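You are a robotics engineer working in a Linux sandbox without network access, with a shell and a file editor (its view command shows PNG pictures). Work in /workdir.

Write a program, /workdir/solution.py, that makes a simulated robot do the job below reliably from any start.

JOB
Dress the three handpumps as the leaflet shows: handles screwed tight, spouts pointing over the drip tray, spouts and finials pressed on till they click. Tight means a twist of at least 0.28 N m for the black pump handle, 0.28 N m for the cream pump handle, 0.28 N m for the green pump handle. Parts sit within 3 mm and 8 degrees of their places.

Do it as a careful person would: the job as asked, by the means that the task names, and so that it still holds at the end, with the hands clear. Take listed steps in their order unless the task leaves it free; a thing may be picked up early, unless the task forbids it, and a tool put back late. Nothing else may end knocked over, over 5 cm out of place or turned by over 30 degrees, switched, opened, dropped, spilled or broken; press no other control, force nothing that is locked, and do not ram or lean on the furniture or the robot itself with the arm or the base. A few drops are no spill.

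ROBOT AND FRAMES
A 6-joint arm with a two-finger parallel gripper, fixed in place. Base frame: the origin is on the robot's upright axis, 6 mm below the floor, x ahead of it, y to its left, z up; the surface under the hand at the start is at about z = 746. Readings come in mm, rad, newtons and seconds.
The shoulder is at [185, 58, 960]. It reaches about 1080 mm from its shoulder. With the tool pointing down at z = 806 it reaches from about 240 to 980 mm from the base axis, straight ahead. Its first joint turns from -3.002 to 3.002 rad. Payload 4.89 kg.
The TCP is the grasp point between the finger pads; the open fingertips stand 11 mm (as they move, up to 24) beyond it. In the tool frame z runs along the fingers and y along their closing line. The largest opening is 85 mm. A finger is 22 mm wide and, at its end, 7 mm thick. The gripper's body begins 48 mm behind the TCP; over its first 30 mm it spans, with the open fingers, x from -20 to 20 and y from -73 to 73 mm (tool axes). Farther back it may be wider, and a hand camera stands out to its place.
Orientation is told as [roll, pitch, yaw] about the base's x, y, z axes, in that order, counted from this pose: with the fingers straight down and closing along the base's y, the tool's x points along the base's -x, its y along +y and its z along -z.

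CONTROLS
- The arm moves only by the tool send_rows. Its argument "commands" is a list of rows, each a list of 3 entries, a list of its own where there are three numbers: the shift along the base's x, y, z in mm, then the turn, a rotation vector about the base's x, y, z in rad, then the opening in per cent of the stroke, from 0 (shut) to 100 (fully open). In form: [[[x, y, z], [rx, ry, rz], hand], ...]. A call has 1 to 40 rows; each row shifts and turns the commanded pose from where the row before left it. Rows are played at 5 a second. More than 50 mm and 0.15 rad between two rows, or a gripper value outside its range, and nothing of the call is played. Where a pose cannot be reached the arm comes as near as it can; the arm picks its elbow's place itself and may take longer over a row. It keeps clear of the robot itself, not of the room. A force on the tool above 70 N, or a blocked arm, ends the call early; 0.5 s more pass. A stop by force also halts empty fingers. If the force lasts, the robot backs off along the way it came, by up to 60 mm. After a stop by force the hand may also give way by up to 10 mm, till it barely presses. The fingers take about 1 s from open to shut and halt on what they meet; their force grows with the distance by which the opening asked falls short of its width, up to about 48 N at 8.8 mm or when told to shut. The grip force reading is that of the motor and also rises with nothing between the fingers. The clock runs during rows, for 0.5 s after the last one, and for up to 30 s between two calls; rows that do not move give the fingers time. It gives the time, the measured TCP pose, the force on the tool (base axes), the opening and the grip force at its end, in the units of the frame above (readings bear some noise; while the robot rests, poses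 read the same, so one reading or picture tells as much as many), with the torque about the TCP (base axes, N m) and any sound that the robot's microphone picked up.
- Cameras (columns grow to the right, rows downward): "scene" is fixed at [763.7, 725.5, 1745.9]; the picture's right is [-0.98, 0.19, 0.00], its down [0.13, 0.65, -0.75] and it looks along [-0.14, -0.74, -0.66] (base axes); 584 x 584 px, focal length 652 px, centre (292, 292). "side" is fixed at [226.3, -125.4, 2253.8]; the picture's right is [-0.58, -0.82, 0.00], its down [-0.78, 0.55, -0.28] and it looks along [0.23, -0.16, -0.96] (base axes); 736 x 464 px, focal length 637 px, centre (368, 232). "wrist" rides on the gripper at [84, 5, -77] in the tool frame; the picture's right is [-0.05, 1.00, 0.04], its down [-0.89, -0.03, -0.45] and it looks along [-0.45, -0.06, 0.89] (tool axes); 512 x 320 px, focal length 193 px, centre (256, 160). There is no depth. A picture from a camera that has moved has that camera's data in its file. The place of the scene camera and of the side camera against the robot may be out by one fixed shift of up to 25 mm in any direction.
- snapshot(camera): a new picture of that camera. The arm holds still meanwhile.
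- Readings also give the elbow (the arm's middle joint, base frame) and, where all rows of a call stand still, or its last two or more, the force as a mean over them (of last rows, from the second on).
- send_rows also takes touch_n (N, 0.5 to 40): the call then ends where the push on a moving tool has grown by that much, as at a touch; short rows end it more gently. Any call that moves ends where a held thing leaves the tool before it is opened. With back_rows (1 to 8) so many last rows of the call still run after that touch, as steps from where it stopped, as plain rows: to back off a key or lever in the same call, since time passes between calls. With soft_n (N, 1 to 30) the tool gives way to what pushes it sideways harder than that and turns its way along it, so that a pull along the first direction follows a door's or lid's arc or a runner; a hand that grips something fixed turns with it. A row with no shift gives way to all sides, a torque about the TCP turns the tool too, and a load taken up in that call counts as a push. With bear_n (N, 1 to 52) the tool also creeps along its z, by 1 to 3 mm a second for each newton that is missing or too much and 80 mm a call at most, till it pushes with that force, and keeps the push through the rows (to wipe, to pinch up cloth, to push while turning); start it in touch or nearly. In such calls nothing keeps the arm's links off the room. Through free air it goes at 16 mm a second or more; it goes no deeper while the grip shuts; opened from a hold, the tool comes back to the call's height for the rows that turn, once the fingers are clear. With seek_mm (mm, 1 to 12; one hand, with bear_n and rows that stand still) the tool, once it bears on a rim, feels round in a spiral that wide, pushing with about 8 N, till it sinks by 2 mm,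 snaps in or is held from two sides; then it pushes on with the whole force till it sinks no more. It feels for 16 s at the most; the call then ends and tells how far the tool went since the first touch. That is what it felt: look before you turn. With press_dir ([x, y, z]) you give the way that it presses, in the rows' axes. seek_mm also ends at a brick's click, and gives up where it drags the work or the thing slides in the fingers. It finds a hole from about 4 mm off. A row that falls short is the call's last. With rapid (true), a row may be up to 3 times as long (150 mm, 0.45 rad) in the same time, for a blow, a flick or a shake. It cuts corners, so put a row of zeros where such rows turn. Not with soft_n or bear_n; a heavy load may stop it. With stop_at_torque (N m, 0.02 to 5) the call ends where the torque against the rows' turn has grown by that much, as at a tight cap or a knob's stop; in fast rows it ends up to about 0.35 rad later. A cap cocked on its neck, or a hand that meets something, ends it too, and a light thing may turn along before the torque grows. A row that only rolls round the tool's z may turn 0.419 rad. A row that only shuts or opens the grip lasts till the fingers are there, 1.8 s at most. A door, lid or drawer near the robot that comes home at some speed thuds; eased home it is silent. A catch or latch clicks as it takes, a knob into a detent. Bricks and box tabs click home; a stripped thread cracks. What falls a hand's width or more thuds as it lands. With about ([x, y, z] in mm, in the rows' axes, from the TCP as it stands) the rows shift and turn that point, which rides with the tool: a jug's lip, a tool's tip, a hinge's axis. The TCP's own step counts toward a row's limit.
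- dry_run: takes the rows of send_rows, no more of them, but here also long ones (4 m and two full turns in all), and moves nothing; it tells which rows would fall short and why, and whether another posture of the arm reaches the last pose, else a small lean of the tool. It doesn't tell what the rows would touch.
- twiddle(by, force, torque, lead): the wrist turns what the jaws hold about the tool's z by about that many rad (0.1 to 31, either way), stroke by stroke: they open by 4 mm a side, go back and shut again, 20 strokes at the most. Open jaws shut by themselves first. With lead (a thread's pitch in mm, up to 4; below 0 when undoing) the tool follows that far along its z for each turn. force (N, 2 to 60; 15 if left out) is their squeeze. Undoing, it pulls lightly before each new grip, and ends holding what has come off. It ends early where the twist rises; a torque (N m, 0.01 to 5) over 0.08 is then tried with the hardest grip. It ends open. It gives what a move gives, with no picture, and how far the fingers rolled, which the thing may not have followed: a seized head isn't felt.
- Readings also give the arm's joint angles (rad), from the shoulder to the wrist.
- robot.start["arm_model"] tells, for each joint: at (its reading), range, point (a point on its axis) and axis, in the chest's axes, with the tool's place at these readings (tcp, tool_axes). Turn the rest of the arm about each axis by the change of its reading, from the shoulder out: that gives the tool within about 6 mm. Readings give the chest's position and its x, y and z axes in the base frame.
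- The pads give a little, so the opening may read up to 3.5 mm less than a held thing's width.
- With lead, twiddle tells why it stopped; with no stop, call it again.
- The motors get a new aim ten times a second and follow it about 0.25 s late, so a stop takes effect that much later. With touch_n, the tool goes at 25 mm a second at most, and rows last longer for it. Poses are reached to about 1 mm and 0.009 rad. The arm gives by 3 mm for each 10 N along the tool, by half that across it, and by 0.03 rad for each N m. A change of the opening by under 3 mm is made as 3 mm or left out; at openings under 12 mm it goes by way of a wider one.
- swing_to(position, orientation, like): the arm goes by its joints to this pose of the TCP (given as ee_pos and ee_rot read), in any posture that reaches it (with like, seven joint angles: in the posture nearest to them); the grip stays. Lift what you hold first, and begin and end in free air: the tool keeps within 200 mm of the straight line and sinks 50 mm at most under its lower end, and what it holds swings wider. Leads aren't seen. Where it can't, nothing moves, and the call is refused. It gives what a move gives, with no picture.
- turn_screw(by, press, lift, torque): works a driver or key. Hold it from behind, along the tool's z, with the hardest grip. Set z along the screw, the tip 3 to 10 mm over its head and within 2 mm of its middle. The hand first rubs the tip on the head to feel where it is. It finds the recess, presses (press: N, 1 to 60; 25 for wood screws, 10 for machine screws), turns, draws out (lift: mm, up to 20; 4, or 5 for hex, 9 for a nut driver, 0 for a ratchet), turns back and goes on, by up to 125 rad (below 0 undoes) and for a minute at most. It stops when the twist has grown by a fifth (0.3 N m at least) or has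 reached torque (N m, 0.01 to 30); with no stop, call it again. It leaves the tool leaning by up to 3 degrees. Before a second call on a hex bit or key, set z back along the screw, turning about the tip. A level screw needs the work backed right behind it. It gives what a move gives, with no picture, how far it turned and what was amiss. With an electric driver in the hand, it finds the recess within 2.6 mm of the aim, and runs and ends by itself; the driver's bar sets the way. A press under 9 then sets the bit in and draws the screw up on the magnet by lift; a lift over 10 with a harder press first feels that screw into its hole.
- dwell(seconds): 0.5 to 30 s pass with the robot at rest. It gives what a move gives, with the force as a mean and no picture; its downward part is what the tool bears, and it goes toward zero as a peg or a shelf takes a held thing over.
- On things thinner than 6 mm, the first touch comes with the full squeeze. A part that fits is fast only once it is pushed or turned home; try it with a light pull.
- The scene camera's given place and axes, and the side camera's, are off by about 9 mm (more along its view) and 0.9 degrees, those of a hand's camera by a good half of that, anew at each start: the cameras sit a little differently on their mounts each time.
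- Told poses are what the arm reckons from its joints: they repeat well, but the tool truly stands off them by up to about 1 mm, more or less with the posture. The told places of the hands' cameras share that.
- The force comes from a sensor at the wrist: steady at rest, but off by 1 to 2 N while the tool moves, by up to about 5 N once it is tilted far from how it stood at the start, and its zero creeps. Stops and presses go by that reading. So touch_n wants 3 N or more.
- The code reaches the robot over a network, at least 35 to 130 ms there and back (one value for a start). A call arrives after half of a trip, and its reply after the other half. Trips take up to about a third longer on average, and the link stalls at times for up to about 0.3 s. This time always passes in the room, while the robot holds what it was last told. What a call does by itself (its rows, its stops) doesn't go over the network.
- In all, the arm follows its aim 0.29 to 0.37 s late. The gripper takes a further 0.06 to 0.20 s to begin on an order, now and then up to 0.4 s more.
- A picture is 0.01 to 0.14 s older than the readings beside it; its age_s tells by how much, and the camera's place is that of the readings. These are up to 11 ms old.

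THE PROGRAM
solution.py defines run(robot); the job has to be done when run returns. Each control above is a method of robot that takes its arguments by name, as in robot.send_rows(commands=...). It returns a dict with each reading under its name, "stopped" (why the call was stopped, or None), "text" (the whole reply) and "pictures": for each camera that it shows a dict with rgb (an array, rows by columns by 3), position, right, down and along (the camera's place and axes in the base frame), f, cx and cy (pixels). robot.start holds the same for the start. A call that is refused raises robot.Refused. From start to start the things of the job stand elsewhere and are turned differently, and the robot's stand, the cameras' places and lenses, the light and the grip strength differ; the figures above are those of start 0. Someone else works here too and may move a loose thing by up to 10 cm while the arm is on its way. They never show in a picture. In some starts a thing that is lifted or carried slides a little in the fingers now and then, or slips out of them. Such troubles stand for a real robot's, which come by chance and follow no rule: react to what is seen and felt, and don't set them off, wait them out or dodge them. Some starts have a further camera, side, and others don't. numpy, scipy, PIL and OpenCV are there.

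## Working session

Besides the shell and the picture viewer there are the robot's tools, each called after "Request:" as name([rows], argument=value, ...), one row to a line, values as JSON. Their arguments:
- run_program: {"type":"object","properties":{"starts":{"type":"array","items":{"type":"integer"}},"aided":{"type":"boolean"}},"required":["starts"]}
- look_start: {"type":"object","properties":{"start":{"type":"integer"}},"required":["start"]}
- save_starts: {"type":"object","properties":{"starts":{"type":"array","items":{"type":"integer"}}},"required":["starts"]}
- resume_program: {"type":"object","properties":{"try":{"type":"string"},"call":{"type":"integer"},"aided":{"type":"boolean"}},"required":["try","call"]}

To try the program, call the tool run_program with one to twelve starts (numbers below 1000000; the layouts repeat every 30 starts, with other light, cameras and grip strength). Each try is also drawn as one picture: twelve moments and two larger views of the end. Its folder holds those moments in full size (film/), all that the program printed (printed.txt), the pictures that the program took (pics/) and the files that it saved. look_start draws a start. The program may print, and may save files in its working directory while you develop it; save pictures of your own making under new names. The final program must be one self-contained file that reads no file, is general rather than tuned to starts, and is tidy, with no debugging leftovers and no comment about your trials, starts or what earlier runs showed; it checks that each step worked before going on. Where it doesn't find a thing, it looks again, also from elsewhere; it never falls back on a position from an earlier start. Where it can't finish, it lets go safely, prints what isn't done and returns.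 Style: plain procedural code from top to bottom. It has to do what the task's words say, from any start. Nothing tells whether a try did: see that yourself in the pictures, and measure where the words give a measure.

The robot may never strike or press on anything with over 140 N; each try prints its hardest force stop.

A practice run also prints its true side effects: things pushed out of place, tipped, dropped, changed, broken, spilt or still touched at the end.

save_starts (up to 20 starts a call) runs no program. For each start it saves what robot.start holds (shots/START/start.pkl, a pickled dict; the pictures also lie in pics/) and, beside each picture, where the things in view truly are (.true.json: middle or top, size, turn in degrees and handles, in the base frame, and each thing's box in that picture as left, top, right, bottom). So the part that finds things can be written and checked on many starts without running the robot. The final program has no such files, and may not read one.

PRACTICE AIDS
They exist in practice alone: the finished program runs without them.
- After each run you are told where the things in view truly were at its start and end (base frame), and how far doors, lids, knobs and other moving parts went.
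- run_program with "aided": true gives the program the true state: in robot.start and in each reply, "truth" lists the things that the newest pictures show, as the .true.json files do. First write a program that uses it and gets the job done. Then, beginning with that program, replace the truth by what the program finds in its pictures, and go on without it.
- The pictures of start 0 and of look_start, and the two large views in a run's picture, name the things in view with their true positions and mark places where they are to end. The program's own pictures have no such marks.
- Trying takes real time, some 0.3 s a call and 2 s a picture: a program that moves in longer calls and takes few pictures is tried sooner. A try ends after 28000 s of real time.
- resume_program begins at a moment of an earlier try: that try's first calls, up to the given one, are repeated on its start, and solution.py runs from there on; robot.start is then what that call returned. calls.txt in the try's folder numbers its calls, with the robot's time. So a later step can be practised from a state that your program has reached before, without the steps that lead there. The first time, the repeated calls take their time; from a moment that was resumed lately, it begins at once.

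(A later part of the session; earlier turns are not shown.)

View /workdir/v/a.png

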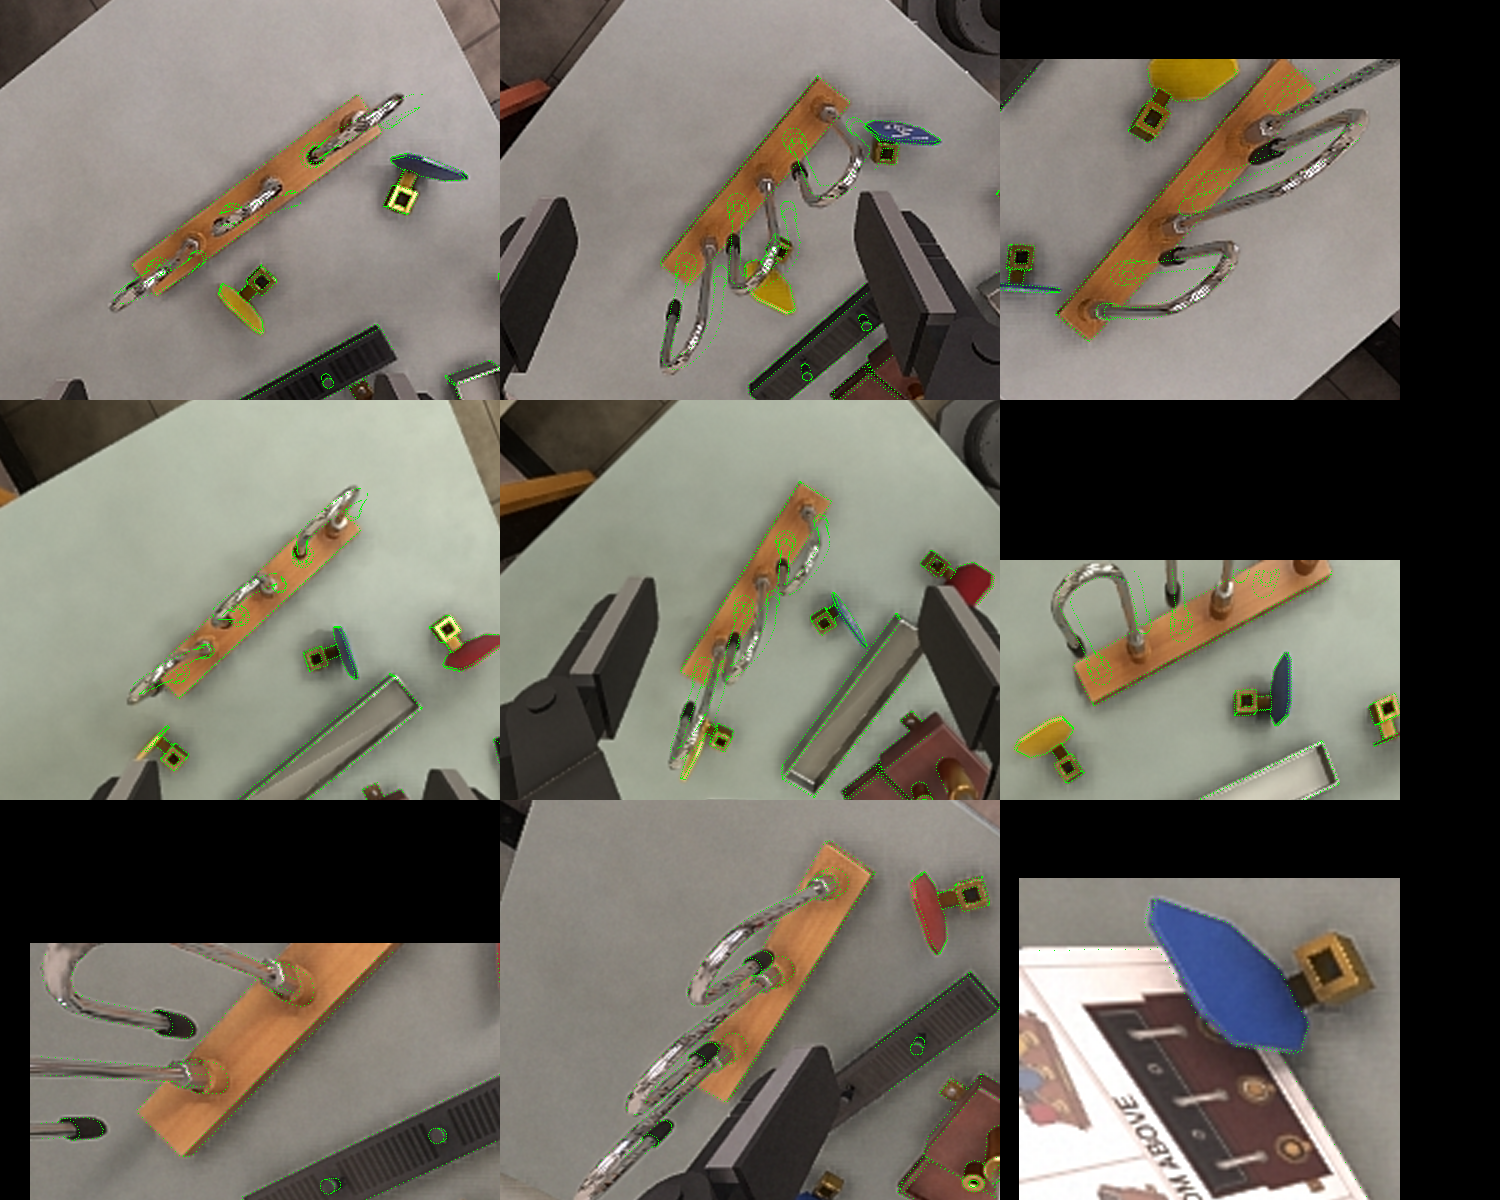

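```bash
cd /workdir; wc -l src/*.py *.py; cat src/a_shapes.py
```

```text
   171 src/a_shapes.py
   227 src/b_fit.py
   187 src/c_find.py
   147 src/d_arm.py
   113 src/x_exp.py
    35 ba.py
    23 e1.py
    28 e2.py
    34 e3.py
    11 e4.py
    22 e5.py
    10 e6.py
   460 lib.py
    46 m0.py
    80 meas.py
    38 off.py
    19 ortho0.py
     7 sheet.py
   584 solution.py
    21 t.py
     7 t1.py
    15 t2.py
    26 t3.py
     8 tile.py
    37 xlib.py
  2356 total
"""Dress the three handpumps as the leaflet shows.

Every thing is a set of convex solids whose outline is fitted to the hand camera's pictures.
Grips and paths are chosen against these models. Lengths are in mm, poses are 4 x 4 matrices.
"""
import itertools

import cv2
import numpy as np
from scipy import ndimage
from scipy.spatial import ConvexHull
from scipy.spatial.transform import Rotation

X, Y, Z = np.eye(3)
DEG = np.pi / 180
PUMPS = (-110, 0, 110)
PEGS = (-95, 0, 95)


# ---------------------------------------------------------------- poses

def unit(v):
    return v / (np.linalg.norm(v, axis=-1, keepdims=True) + 1e-12)


def turn(rotvec):
    return Rotation.from_rotvec(rotvec).as_matrix()


def turn_between(a, b):
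    """The rotation vector that takes pose a to pose b."""
    return Rotation.from_matrix(b[:3, :3] @ a[:3, :3].T).as_rotvec()


def pose(at=(0, 0, 0), rot=np.eye(3)):
    out = np.eye(4)
    out[:3, :3], out[:3, 3] = rot, at
    return out


def inverse(p):
    return pose(-p[:3, 3] @ p[:3, :3], p[:3, :3].T)


def carry(p, points):
    return np.asarray(points, float) @ p[:3, :3].T + p[:3, 3]


def shifted(p, by):
    return pose(p[:3, 3] + by, p[:3, :3])


def turned(p, rotvec, about):
    rot = turn(rotvec)
    return pose(about - rot @ about, rot) @ p


def heading(v):
    return np.arctan2(v[1], v[0])


def wrap(angle):
    return (angle + np.pi) % (2 * np.pi) - np.pi


# ---------------------------------------------------------------- shapes

def box(colour, xs, ys, zs):
    return colour, np.array(list(itertools.product(xs, ys, zs)), float), True


def lathe(colour, profile, x=0, y=0, creased=True):
    """A round solid from (radius, height) pairs."""
    a = np.arange(24) * np.pi / 12
    return colour, np.vstack([np.c_[x + r * np.cos(a), y + r * np.sin(a), z + 0 * a] for r, z in profile]), creased


def tube(colour, radius, path):
    """Solids along a path in the y-z plane, given as (y, z, bend) points."""
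    a = np.arange(12) * np.pi / 6
    rings = [np.c_[np.cos(a), np.sin(a) * np.cos(b), -np.sin(a) * np.sin(b)] * radius + [0, y, z] for y, z, b in path]
    return [(colour, np.vstack(pair), False) for pair in zip(rings, rings[1:])]


def walls(colour, x, y, thick, zs, y0=0):
    return ([box(colour, (-x, x), (y0 + k * y, y0 + k * (y - thick)), zs) for k in (-1, 1)]
            + [box(colour, (k * x, k * (x - thick)), (y0 - y, y0 + y), zs) for k in (-1, 1)])


def solids_of(kind, colour):
    """The solids of a thing at its nominal size, standing on z = 0."""
    if kind == "plinth":
        out = [box("varnish", (-167.7, 167.7), (-38.3, 75.3), (0.7, 27)), box("varnish", (-156, 156), (85, 156.5), (0, 4))]
        out += walls("varnish", 156.7, 36, 5.5, (0, 14), 120.8)
        for x in PUMPS:
            out += [lathe("brass", [(17.8, 28), (17.9, 72.7)], x), box("steel", (x - 6.5, x + 6.5), (-6.5, 6.5), (72.5, 89)),
                    lathe("steel", [(4.9, 89), (4.9, 133)], x), lathe("brass", [(11.8, 28), (12, 48)], x, 55),
                    lathe("hole", [(5, 47.9), (5, 48.1)], x, 55)]
        return out + [box("brass", (k * 167, k * 191), (-11.7, 11.7), (0, 3)) for k in (-1, 1)]
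    if kind == "spout rack":
        return [box("wood", (-136.5, 187.5), (-25, 25), (0, 12))] + [lathe("wood", [(13, 12), (13, 32)], x) for x in PUMPS]
    if kind == "peg board":
        return ([box("wood", (-135, 135), (-25, 25), (0, 12)), box("wood", (-20, 20), (-35.5, 35.5), (0, 12))]
                + [lathe("wood", [(4.2, 12), (4, 30)], x) for x in PEGS])
    if kind == "leaflet":
        sheet = [(x, y + d, z) for x in (-233.5, 233.5) for y, z in ((0, 0), (166, 289)) for d in (0, 2)]
        return [("paper", np.array(sheet, float), True)]
    if kind == "tray":
        return [box("steel", (-149, 149), (-28, 28), (0, 2))] + walls("steel", 150, 29, 2, (0, 21.7))
    if kind == "grid":
        return [box("black", (-144, 144), (-24, 24), (0, 15))] + [lathe("black", [(5.5, 15), (6.5, 29.5)], x) for x in (-55, 55)]
    if kind == "spout":
        arch = [(32 - 32 * np.cos(b), 131 + 32 * np.sin(b), b) for b in np.linspace(0, np.pi, 11)]
        nut = np.array([(9.6 * np.cos(a), 9.6 * np.sin(a), z) for a in np.arange(6) * np.pi / 3 for z in (18, 36)])
        return (tube("steel", 5, [(0, 36, 0)] + arch + [(64, 85, np.pi)])
                + [lathe("steel", [(4.5, 0), (4.5, 18)]), ("steel", nut, True), lathe("black", [(5.5, 65), (7.5, 69), (7.5, 85)], 0, 64)])
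    if kind == "collar":
        return [lathe("brass", [(27, 0), (27, 9)]), lathe("brass", [(27, 9), (22.5, 16)]), lathe("hole", [(18.7, 15.9), (18.7, 16.1)])]
    if kind == "ferrule":
        return [lathe("brass", [(12.8, 0), (12.8, 27.7)]), lathe("hole", [(5.4, 27.8), (5.4, 28)])]
    if kind == "finial":
        return [lathe("brass", [(12.3, 0), (12.3, 12), (11.6, 17), (9.5, 22.5), (6, 27), (2, 29)])]
    if kind == "clip":
        edge = [(16, 0), (33, 20), (33, 62), (20, 74)]
        plate = np.array([(k * x, y, z) for x, z in edge for k in (-1, 1) for y in (-37.3, -33.7)], float)
        return [(colour, plate, True), box("brass", (-12.7, 12.7), (-12.7, 12.7), (0, 16)),
                box("hole", (-7.2, 7.2), (-7.2, 7.2), (15.9, 16.1)), box("brass", (-8, 8), (-34, -12.7), (0, 3.5))]
    return [lathe("brass", [(12.8, 0), (12.8, 22)]), lathe(colour, [(12, 22), (12.6, 50)], creased=False),
            lathe(colour, [(12.6, 50), (15.2, 78)], creased=False), lathe("brass", [(15.5, 78), (15.7, 80)]),
            lathe(colour, [(15.4, 80), (17.9, 106), (19, 126), (17, 139), (11.5, 153.5)]), lathe("brass", [(19.2, 124), (19.2, 126)]),
            lathe("brass", [(4.3, 153.5), (4.3, 164.5)]), lathe("hole", [(5.3, -0.1), (5.3, 0.1)])]


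def edge_samples(corners, hull, creased, step):
    """Rows of (point, direction, the normals of both faces, is a crease) along a solid's edges."""
    face, k = np.nonzero(hull.neighbors > np.arange(len(hull.neighbors))[:, None])
    n1, n2 = hull.equations[face, :3], hull.equations[hull.neighbors[face, k], :3]
    a, b = corners[hull.simplices[face, (k + 1) % 3]], corners[hull.simplices[face, (k + 2) % 3]]
    flat, length = (n1 * n2).sum(1), np.linalg.norm(b - a, axis=1)
    count = np.maximum(1, np.round(length / step)).astype(int) * ((flat < 0.9999) & (length > 0.6) & (creased | (flat > 0.7)))
    i = np.repeat(np.arange(len(count)), count)
    t = (np.arange(len(i)) - (np.cumsum(count) - count)[i] + 0.5) / count[i]
    return np.c_[a[i] + (b - a)[i] * t[:, None], (b - a)[i] / count[i, None], n1[i], n2[i], flat[i] < 0.7]


def skin_samples(corners, hull, step):
    """Points on a solid's surface, about a step apart."""
    points = []
    for a, b, c in corners[hull.simplices]:
        n = int(max(np.linalg.norm(b - a), np.linalg.norm(c - a), np.linalg.norm(c - b)) / step * 1.5) + 1
        u, v = np.nonzero(np.add.outer(np.arange(n + 1), np.arange(n + 1)) <= n)
        points.append(a + np.outer(u / n, b - a) + np.outer(v / n, c - a))
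    points = np.vstack([corners] + points)
    return points[np.unique(np.floor(points / step).astype(int) @ [1, 1000, 1000000], return_index=True)[1]]


def make_shape(kind, colour):
    solids = solids_of(kind, colour)
    hulls = [ConvexHull(corners) for _, corners, _ in solids]
    corners = np.vstack([s[1] for s in solids])
    centre = (corners.min(0) + corners.max(0)) / 2
    radius = np.linalg.norm(corners - centre, axis=1).max()
    planes = [np.unique(h.equations.round(5), axis=0) for h in hulls]
    edges = [edge_samples(s[1], h, s[2], 2 + radius / 60) for s, h in zip(solids, hulls)]
    skin = [skin_samples(s[1], h, 2.5 + radius / 80) for s, h in zip(solids, hulls)]
    for i, k in itertools.combinations(range(len(solids)), 2):
        skin[i] = skin[i][(skin[i] @ planes[k][:, :3].T + planes[k][:, 3]).max(1) > 0.15]
    return dict(corners=corners, middle=centre, radius=radius, edges=np.vstack(edges), skin=np.vstack(skin),
                paint=np.repeat([s[0] for s in solids], [len(points) for points in skin]),
                inner=np.vstack([points + 2 * unit(s[1].mean(0) - points) for s, points in zip(solids, skin)]),
                planes=np.vstack(planes).astype(np.float32), first=np.cumsum([0] + [len(p) for p in planes[:-1]]))
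```

```bash
cd /workdir; cat src/b_fit.py
```

```text
# ---------------------------------------------------------------- fitting outlines to pictures

WORLD = dict(table=0.0, size=1.0, things=[], shapes={}, views=[], mount=np.eye(4), grey=np.ones(3))

# The logarithms of red over green, of green over blue and of the brightness; then how widely each of them varies.
PAINTS = dict(brass=(0.25, 0.85, 4.5, 0.14, 0.4, 0.9), wood=(0.42, 0.6, 4.8, 0.13, 0.25, 0.5),
              varnish=(0.45, 0.15, 4.1, 0.25, 0.2, 0.5), steel=(0, 0, 5.0, 0.08, 0.1, 0.7), paper=(0, 0, 5.45, 0.08, 0.1, 0.2),
              black=(0, 0, 3.8, 0.1, 0.12, 0.55), cream=(0.02, 0.1, 5.3, 0.06, 0.08, 0.3), green=(-0.7, 0.45, 4.2, 0.35, 0.3, 0.7),
              red=(1.0, 0, 4.2, 0.35, 0.3, 0.7), blue=(-0.4, -0.6, 4.2, 0.3, 0.3, 0.7), yellow=(0.15, 1.1, 4.7, 0.15, 0.4, 0.6))


def make_thing(kind, colour=None, at=None):
    if (kind, colour) not in WORLD["shapes"]:
        WORLD["shapes"][kind, colour] = make_shape(kind, colour)
    return dict(kind=kind, colour=colour, shape=WORLD["shapes"][kind, colour], pose=at)


def size(thing):
    """All things but the leaflet are larger or smaller by one common factor."""
    return thing.get("size", WORLD["size"])


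def spot(thing, points):
    """Points of a thing's nominal shape in the base frame."""
    return carry(thing["pose"], np.asarray(points) * size(thing))


def middle(thing):
    return spot(thing, thing["shape"]["middle"])


def neighbours(thing):
    return [t for t in WORLD["things"] if t is not thing and t["pose"] is not None]


def depth_in(thing, points):
    """How deep the points lie in a thing; below zero outside it."""
    shape = thing["shape"]
    local = carry(inverse(thing["pose"]), points) / size(thing)
    return -np.maximum.reduceat(shape["planes"][:, :3] @ local.T + shape["planes"][:, 3:], shape["first"]).min(0)


def camera(view):
    return view["told"] @ WORLD["mount"]


def project(view, points):
    """Pixels and depths of points."""
    local = carry(inverse(camera(view)), points)
    return local[..., :2] * (view["f"] / np.maximum(local[..., 2:], 1.0)) + view["centre"], local[..., 2]


def sample(image, pixels):
    """Values of an image at a grid of pixels; zero outside."""
    return cv2.remap(image, np.clip(pixels, -9, 9999).astype(np.float32), None, cv2.INTER_LINEAR)


def gradients(rgb):
    """Slopes of brightness and of two hues, relative to the light there."""
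    mixed = rgb @ np.array([[0.3, 0.9, -0.55], [0.55, 0, 1.1], [0.15, -0.9, -0.55]], np.float32)
    mixed = cv2.GaussianBlur(mixed, (0, 0), 0.6)
    light = 8 * (cv2.blur(mixed[..., 0], (19, 19))[..., None] + 30)
    return cv2.Sobel(mixed, -1, 1, 0) / light, cv2.Sobel(mixed, -1, 0, 1) / light


def make_view(picture):
    axes = Rotation.from_matrix(np.stack([picture["right"], picture["down"], picture["along"]], 1)).as_matrix()
    rgb = np.asarray(picture["rgb"], np.float32)
    return dict(rgb=rgb, slopes=gradients(rgb), told=pose(picture["position"], axes), f=picture["f"],
                centre=np.array([picture["cx"], picture["cy"]]) - 0.5,
                free=np.pad(np.ones(np.array(rgb.shape[:2]) - 8, np.float32), 4))


def likeness(rgb, paint):
    """How well colours suit a paint, from 0 to 1."""
    if paint == "hole":
        return 1 - likeness(rgb, "brass")
    tones = np.log(rgb / WORLD["grey"] + 8) @ np.array([[1, 0, 1 / 3], [-1, 1, 1 / 3], [0, -1, 1 / 3]])
    off = (((tones - PAINTS[paint][:3]) / PAINTS[paint][3:]) ** 2).sum(-1)
    return (1 / (1 + (off / 4) ** 3)).astype(np.float32)


def hidden_by(thing, eye, points):
    """Which points the thing hides from the eye."""
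    back, shape = inverse(thing["pose"]), thing["shape"]
    eye, points = carry(back, eye) / size(thing), carry(back, points) / size(thing)
    normals = shape["planes"][:, :3]
    rate = normals @ (points - eye).T.astype(np.float32) + np.float32(1e-6)
    t = -(normals @ eye + shape["planes"][:, 3] + 0.3).astype(np.float32)[:, None] / rate
    enter = np.maximum.reduceat(np.where(rate < 0, t, 0), shape["first"])
    leave = np.minimum.reduceat(np.where(rate > 0, t, 1), shape["first"])
    return (np.maximum(enter, 0) < np.minimum(leave, 1)).any(0)


def in_sight(view, points, things):
    """Indices of the points that a picture shows, with these things in the way."""
    eye = camera(view)[:3, 3]
    pixels, depth = project(view, points)
    index = np.flatnonzero((sample(view["free"], pixels[None])[0] > 0.99) & (depth > 10))
    rays = unit(points - eye)
    for thing in things:
        to = middle(thing) - eye
        near = index[to @ to - (rays[index] @ to) ** 2 < (thing["shape"]["radius"] * size(thing)) ** 2]
        if len(near):
            index = np.setdiff1d(index, near[hidden_by(thing, eye, points[near])], assume_unique=True)
    return index


def contour(thing, eye):
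    """Indices of the edge samples that bound the thing, or are creases, as seen from the eye."""
    edges = thing["shape"]["edges"]
    sight = carry(inverse(thing["pose"]), eye) / size(thing) - edges[:, :3]
    a, b = (sight * edges[:, 6:9]).sum(1) > 0, (sight * edges[:, 9:12]).sum(1) > 0
    return np.flatnonzero((a != b) | (a & b & (edges[:, 12] > 0)))


def outline(thing, view, others):
    """Indices of the thing's edge samples that a picture should show."""
    index = contour(thing, camera(view)[:3, 3])
    return index[in_sight(view, spot(thing, thing["shape"]["edges"][index, :3]), [thing] + others)]


def edge_offsets(thing, view, index, reach):
    """For outline samples: the points, how their pixels move with them, the way to the nearest edge, its clarity, their length."""
    edges = thing["shape"]["edges"][index]
    points = spot(thing, edges[:, :3])
    pixels, depth = project(view, points)
    along = project(view, spot(thing, edges[:, :3] + edges[:, 3:6]))[0] - pixels
    normal = unit(along)[:, ::-1] * [1, -1]
    steps = np.arange(-int(2 * reach) - 2, int(2 * reach) + 3) / 2
    gx, gy = (sample(image, pixels[:, None] + steps[:, None] * normal[:, None]) for image in view["slopes"])
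    nx, ny = normal[:, 0, None, None].astype(np.float32), normal[:, 1, None, None].astype(np.float32)
    across = np.linalg.norm(gx * nx + gy * ny, axis=2)
    clear = np.maximum(across - np.linalg.norm(gx * ny - gy * nx, axis=2), 0)
    peak = (across[:, 1:-1] >= across[:, :-2]) & (across[:, 1:-1] > across[:, 2:])
    merit = peak * np.sqrt(clear[:, 1:-1]) * np.exp(-(steps[1:-1] / reach) ** 2)
    rows, best = np.arange(len(index)), merit.argmax(1) + 1
    low, top, high = across[rows, best - 1], across[rows, best], across[rows, best + 1]
    offset = steps[best] + np.clip(0.25 * (high - low) / np.maximum(2 * top - low - high, 1e-6), -0.3, 0.3)
    clarity = clear[rows, best] ** 2 * peak[rows, best - 1]
    slant = -(normal * (pixels - view["centre"])).sum(1)
    slope = (np.c_[normal * view["f"], slant] / depth[:, None]) @ camera(view)[:3, :3].T
    return points, slope, offset, clarity / (clarity + 0.04 ** 2), np.minimum(np.linalg.norm(along, axis=1), 3)


def robust_step(jacobian, offset, weight, scale, sigma, so_far):
    """A least-squares step that discounts outliers and stays within about sigma of where the fit began."""
    step = np.zeros(len(sigma))
    for _ in range(4):
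        w = weight / (1 + ((offset - jacobian @ step) / scale) ** 2)
        step = np.linalg.solve(jacobian.T @ (jacobian * w[:, None]) + np.diag(sigma ** -2),
                               jacobian.T @ (w * offset) - so_far / sigma ** 2)
    return step


def fit(thing, views, slack, reaches=(5, 4, 3, 2, 1.5), frame=None):
    """Move a thing till its outline lies on the pictures' edges. Slack is (mm, mm, mm, deg, deg, deg) in the frame's axes."""
    frame = pose(middle(thing)) if frame is None else frame
    axes, centre, first = frame[:3, :3], frame[:3, 3], thing["pose"]
    sigma, moved = np.maximum(slack, 1e-3) * [1, 1, 1, DEG, DEG, DEG], np.zeros(6)
    for n, reach in enumerate(reaches):
        if n % 3 == 0:
            shown = [(view, outline(thing, view, neighbours(thing))) for view in views]
        found = [edge_offsets(thing, view, index, reach) for view, index in shown if len(index) > 4]
        if not found:
            return
        points, slope, offset, clarity, length = (np.concatenate(a) for a in zip(*found))
        jacobian = np.c_[slope @ axes, np.cross(points - centre - axes @ moved[:3], slope) @ axes]
        moved += robust_step(jacobian, offset, clarity * length / reach, reach / 3, sigma, moved)
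        thing["pose"] = shifted(turned(first, axes @ moved[3:], centre), axes @ moved[:3])


def calibrate(things, views, reaches):
    """Fit the camera's seat on the hand, the table's height, the common size and the places of standing things together."""
    sigma = np.array([4, 4, 4, 0.008, 0.008, 0.008, 10, 0.05] + [10, 10, 0.1] * len(things))
    for reach in reaches:
        rows = []
        for (k, thing), view in itertools.product(enumerate(things), views):
            index, eye = outline(thing, view, neighbours(thing)), camera(view)
            if len(index) > 4:
                points, slope, offset, clarity, length = edge_offsets(thing, view, index, reach)
                arm, own = points - thing["pose"][:3, 3], np.zeros((len(index), 3 * len(things)))
                own[:, 3 * k:3 * k + 3] = np.c_[slope[:, :2], np.cross(arm, slope)[:, 2]]
                rows.append(np.c_[offset, clarity * length / reach, -slope @ eye[:3, :3], np.cross(slope, points - eye[:3, 3]) @ eye[:3, :3],
                                  slope[:, 2], (slope * arm).sum(1), own])
        rows = np.vstack(rows)
        so_far = np.r_[WORLD["mount"][:3, 3], turn_between(pose(), WORLD["mount"]), np.zeros(len(sigma) - 6)]
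        step = robust_step(rows[:, 2:], rows[:, 0], rows[:, 1] / 50, reach / 3, sigma, so_far)
        WORLD.update(mount=WORLD["mount"] @ pose(step[:3], turn(step[3:6])), table=WORLD["table"] + step[6], size=WORLD["size"] * (1 + step[7]))
        for thing, (dx, dy, spin) in zip(things, step[8:].reshape(-1, 3)):
            thing["pose"] = shifted(turned(thing["pose"], Z * spin, thing["pose"][:3, 3]), [dx, dy, step[6]])


def thinned(rows, count):
    """An even choice of at most so many rows."""
    return rows[np.unique((np.arange(count) * 0.618034 % 1 * len(rows)).astype(int))] if len(rows) > count else rows


def edge_match(thing, views, reach=2):
    """The share of the thing's outline that lies on an edge."""
    good = total = 0.0
    for view in views:
        index = outline(thing, view, neighbours(thing))
        if len(index) > 4:
            _, _, offset, clarity, length = edge_offsets(thing, view, index, reach)
            good += (length * clarity * np.exp(-(offset / (0.6 * reach)) ** 2)).sum()
            total += length.sum()
    return good / (total + 10)


def paint_match(thing, views):
    """The share of the thing's surface that has the right colour."""
    shape, good, total = thing["shape"], 0.0, 0
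    chosen = thinned(np.arange(len(shape["skin"])), 200)
    for view in views:
        index = chosen[in_sight(view, spot(thing, shape["skin"][chosen]), [thing] + neighbours(thing))]
        for paint in set(shape["paint"][index]):
            points = spot(thing, shape["inner"][index[shape["paint"][index] == paint]])
            good += likeness(sample(view["rgb"], project(view, points)[0][None]), paint).sum()
        total += len(index)
    return good / (total + 5)


def match(thing, views):
    return edge_match(thing, views) * np.sqrt(paint_match(thing, views))
```

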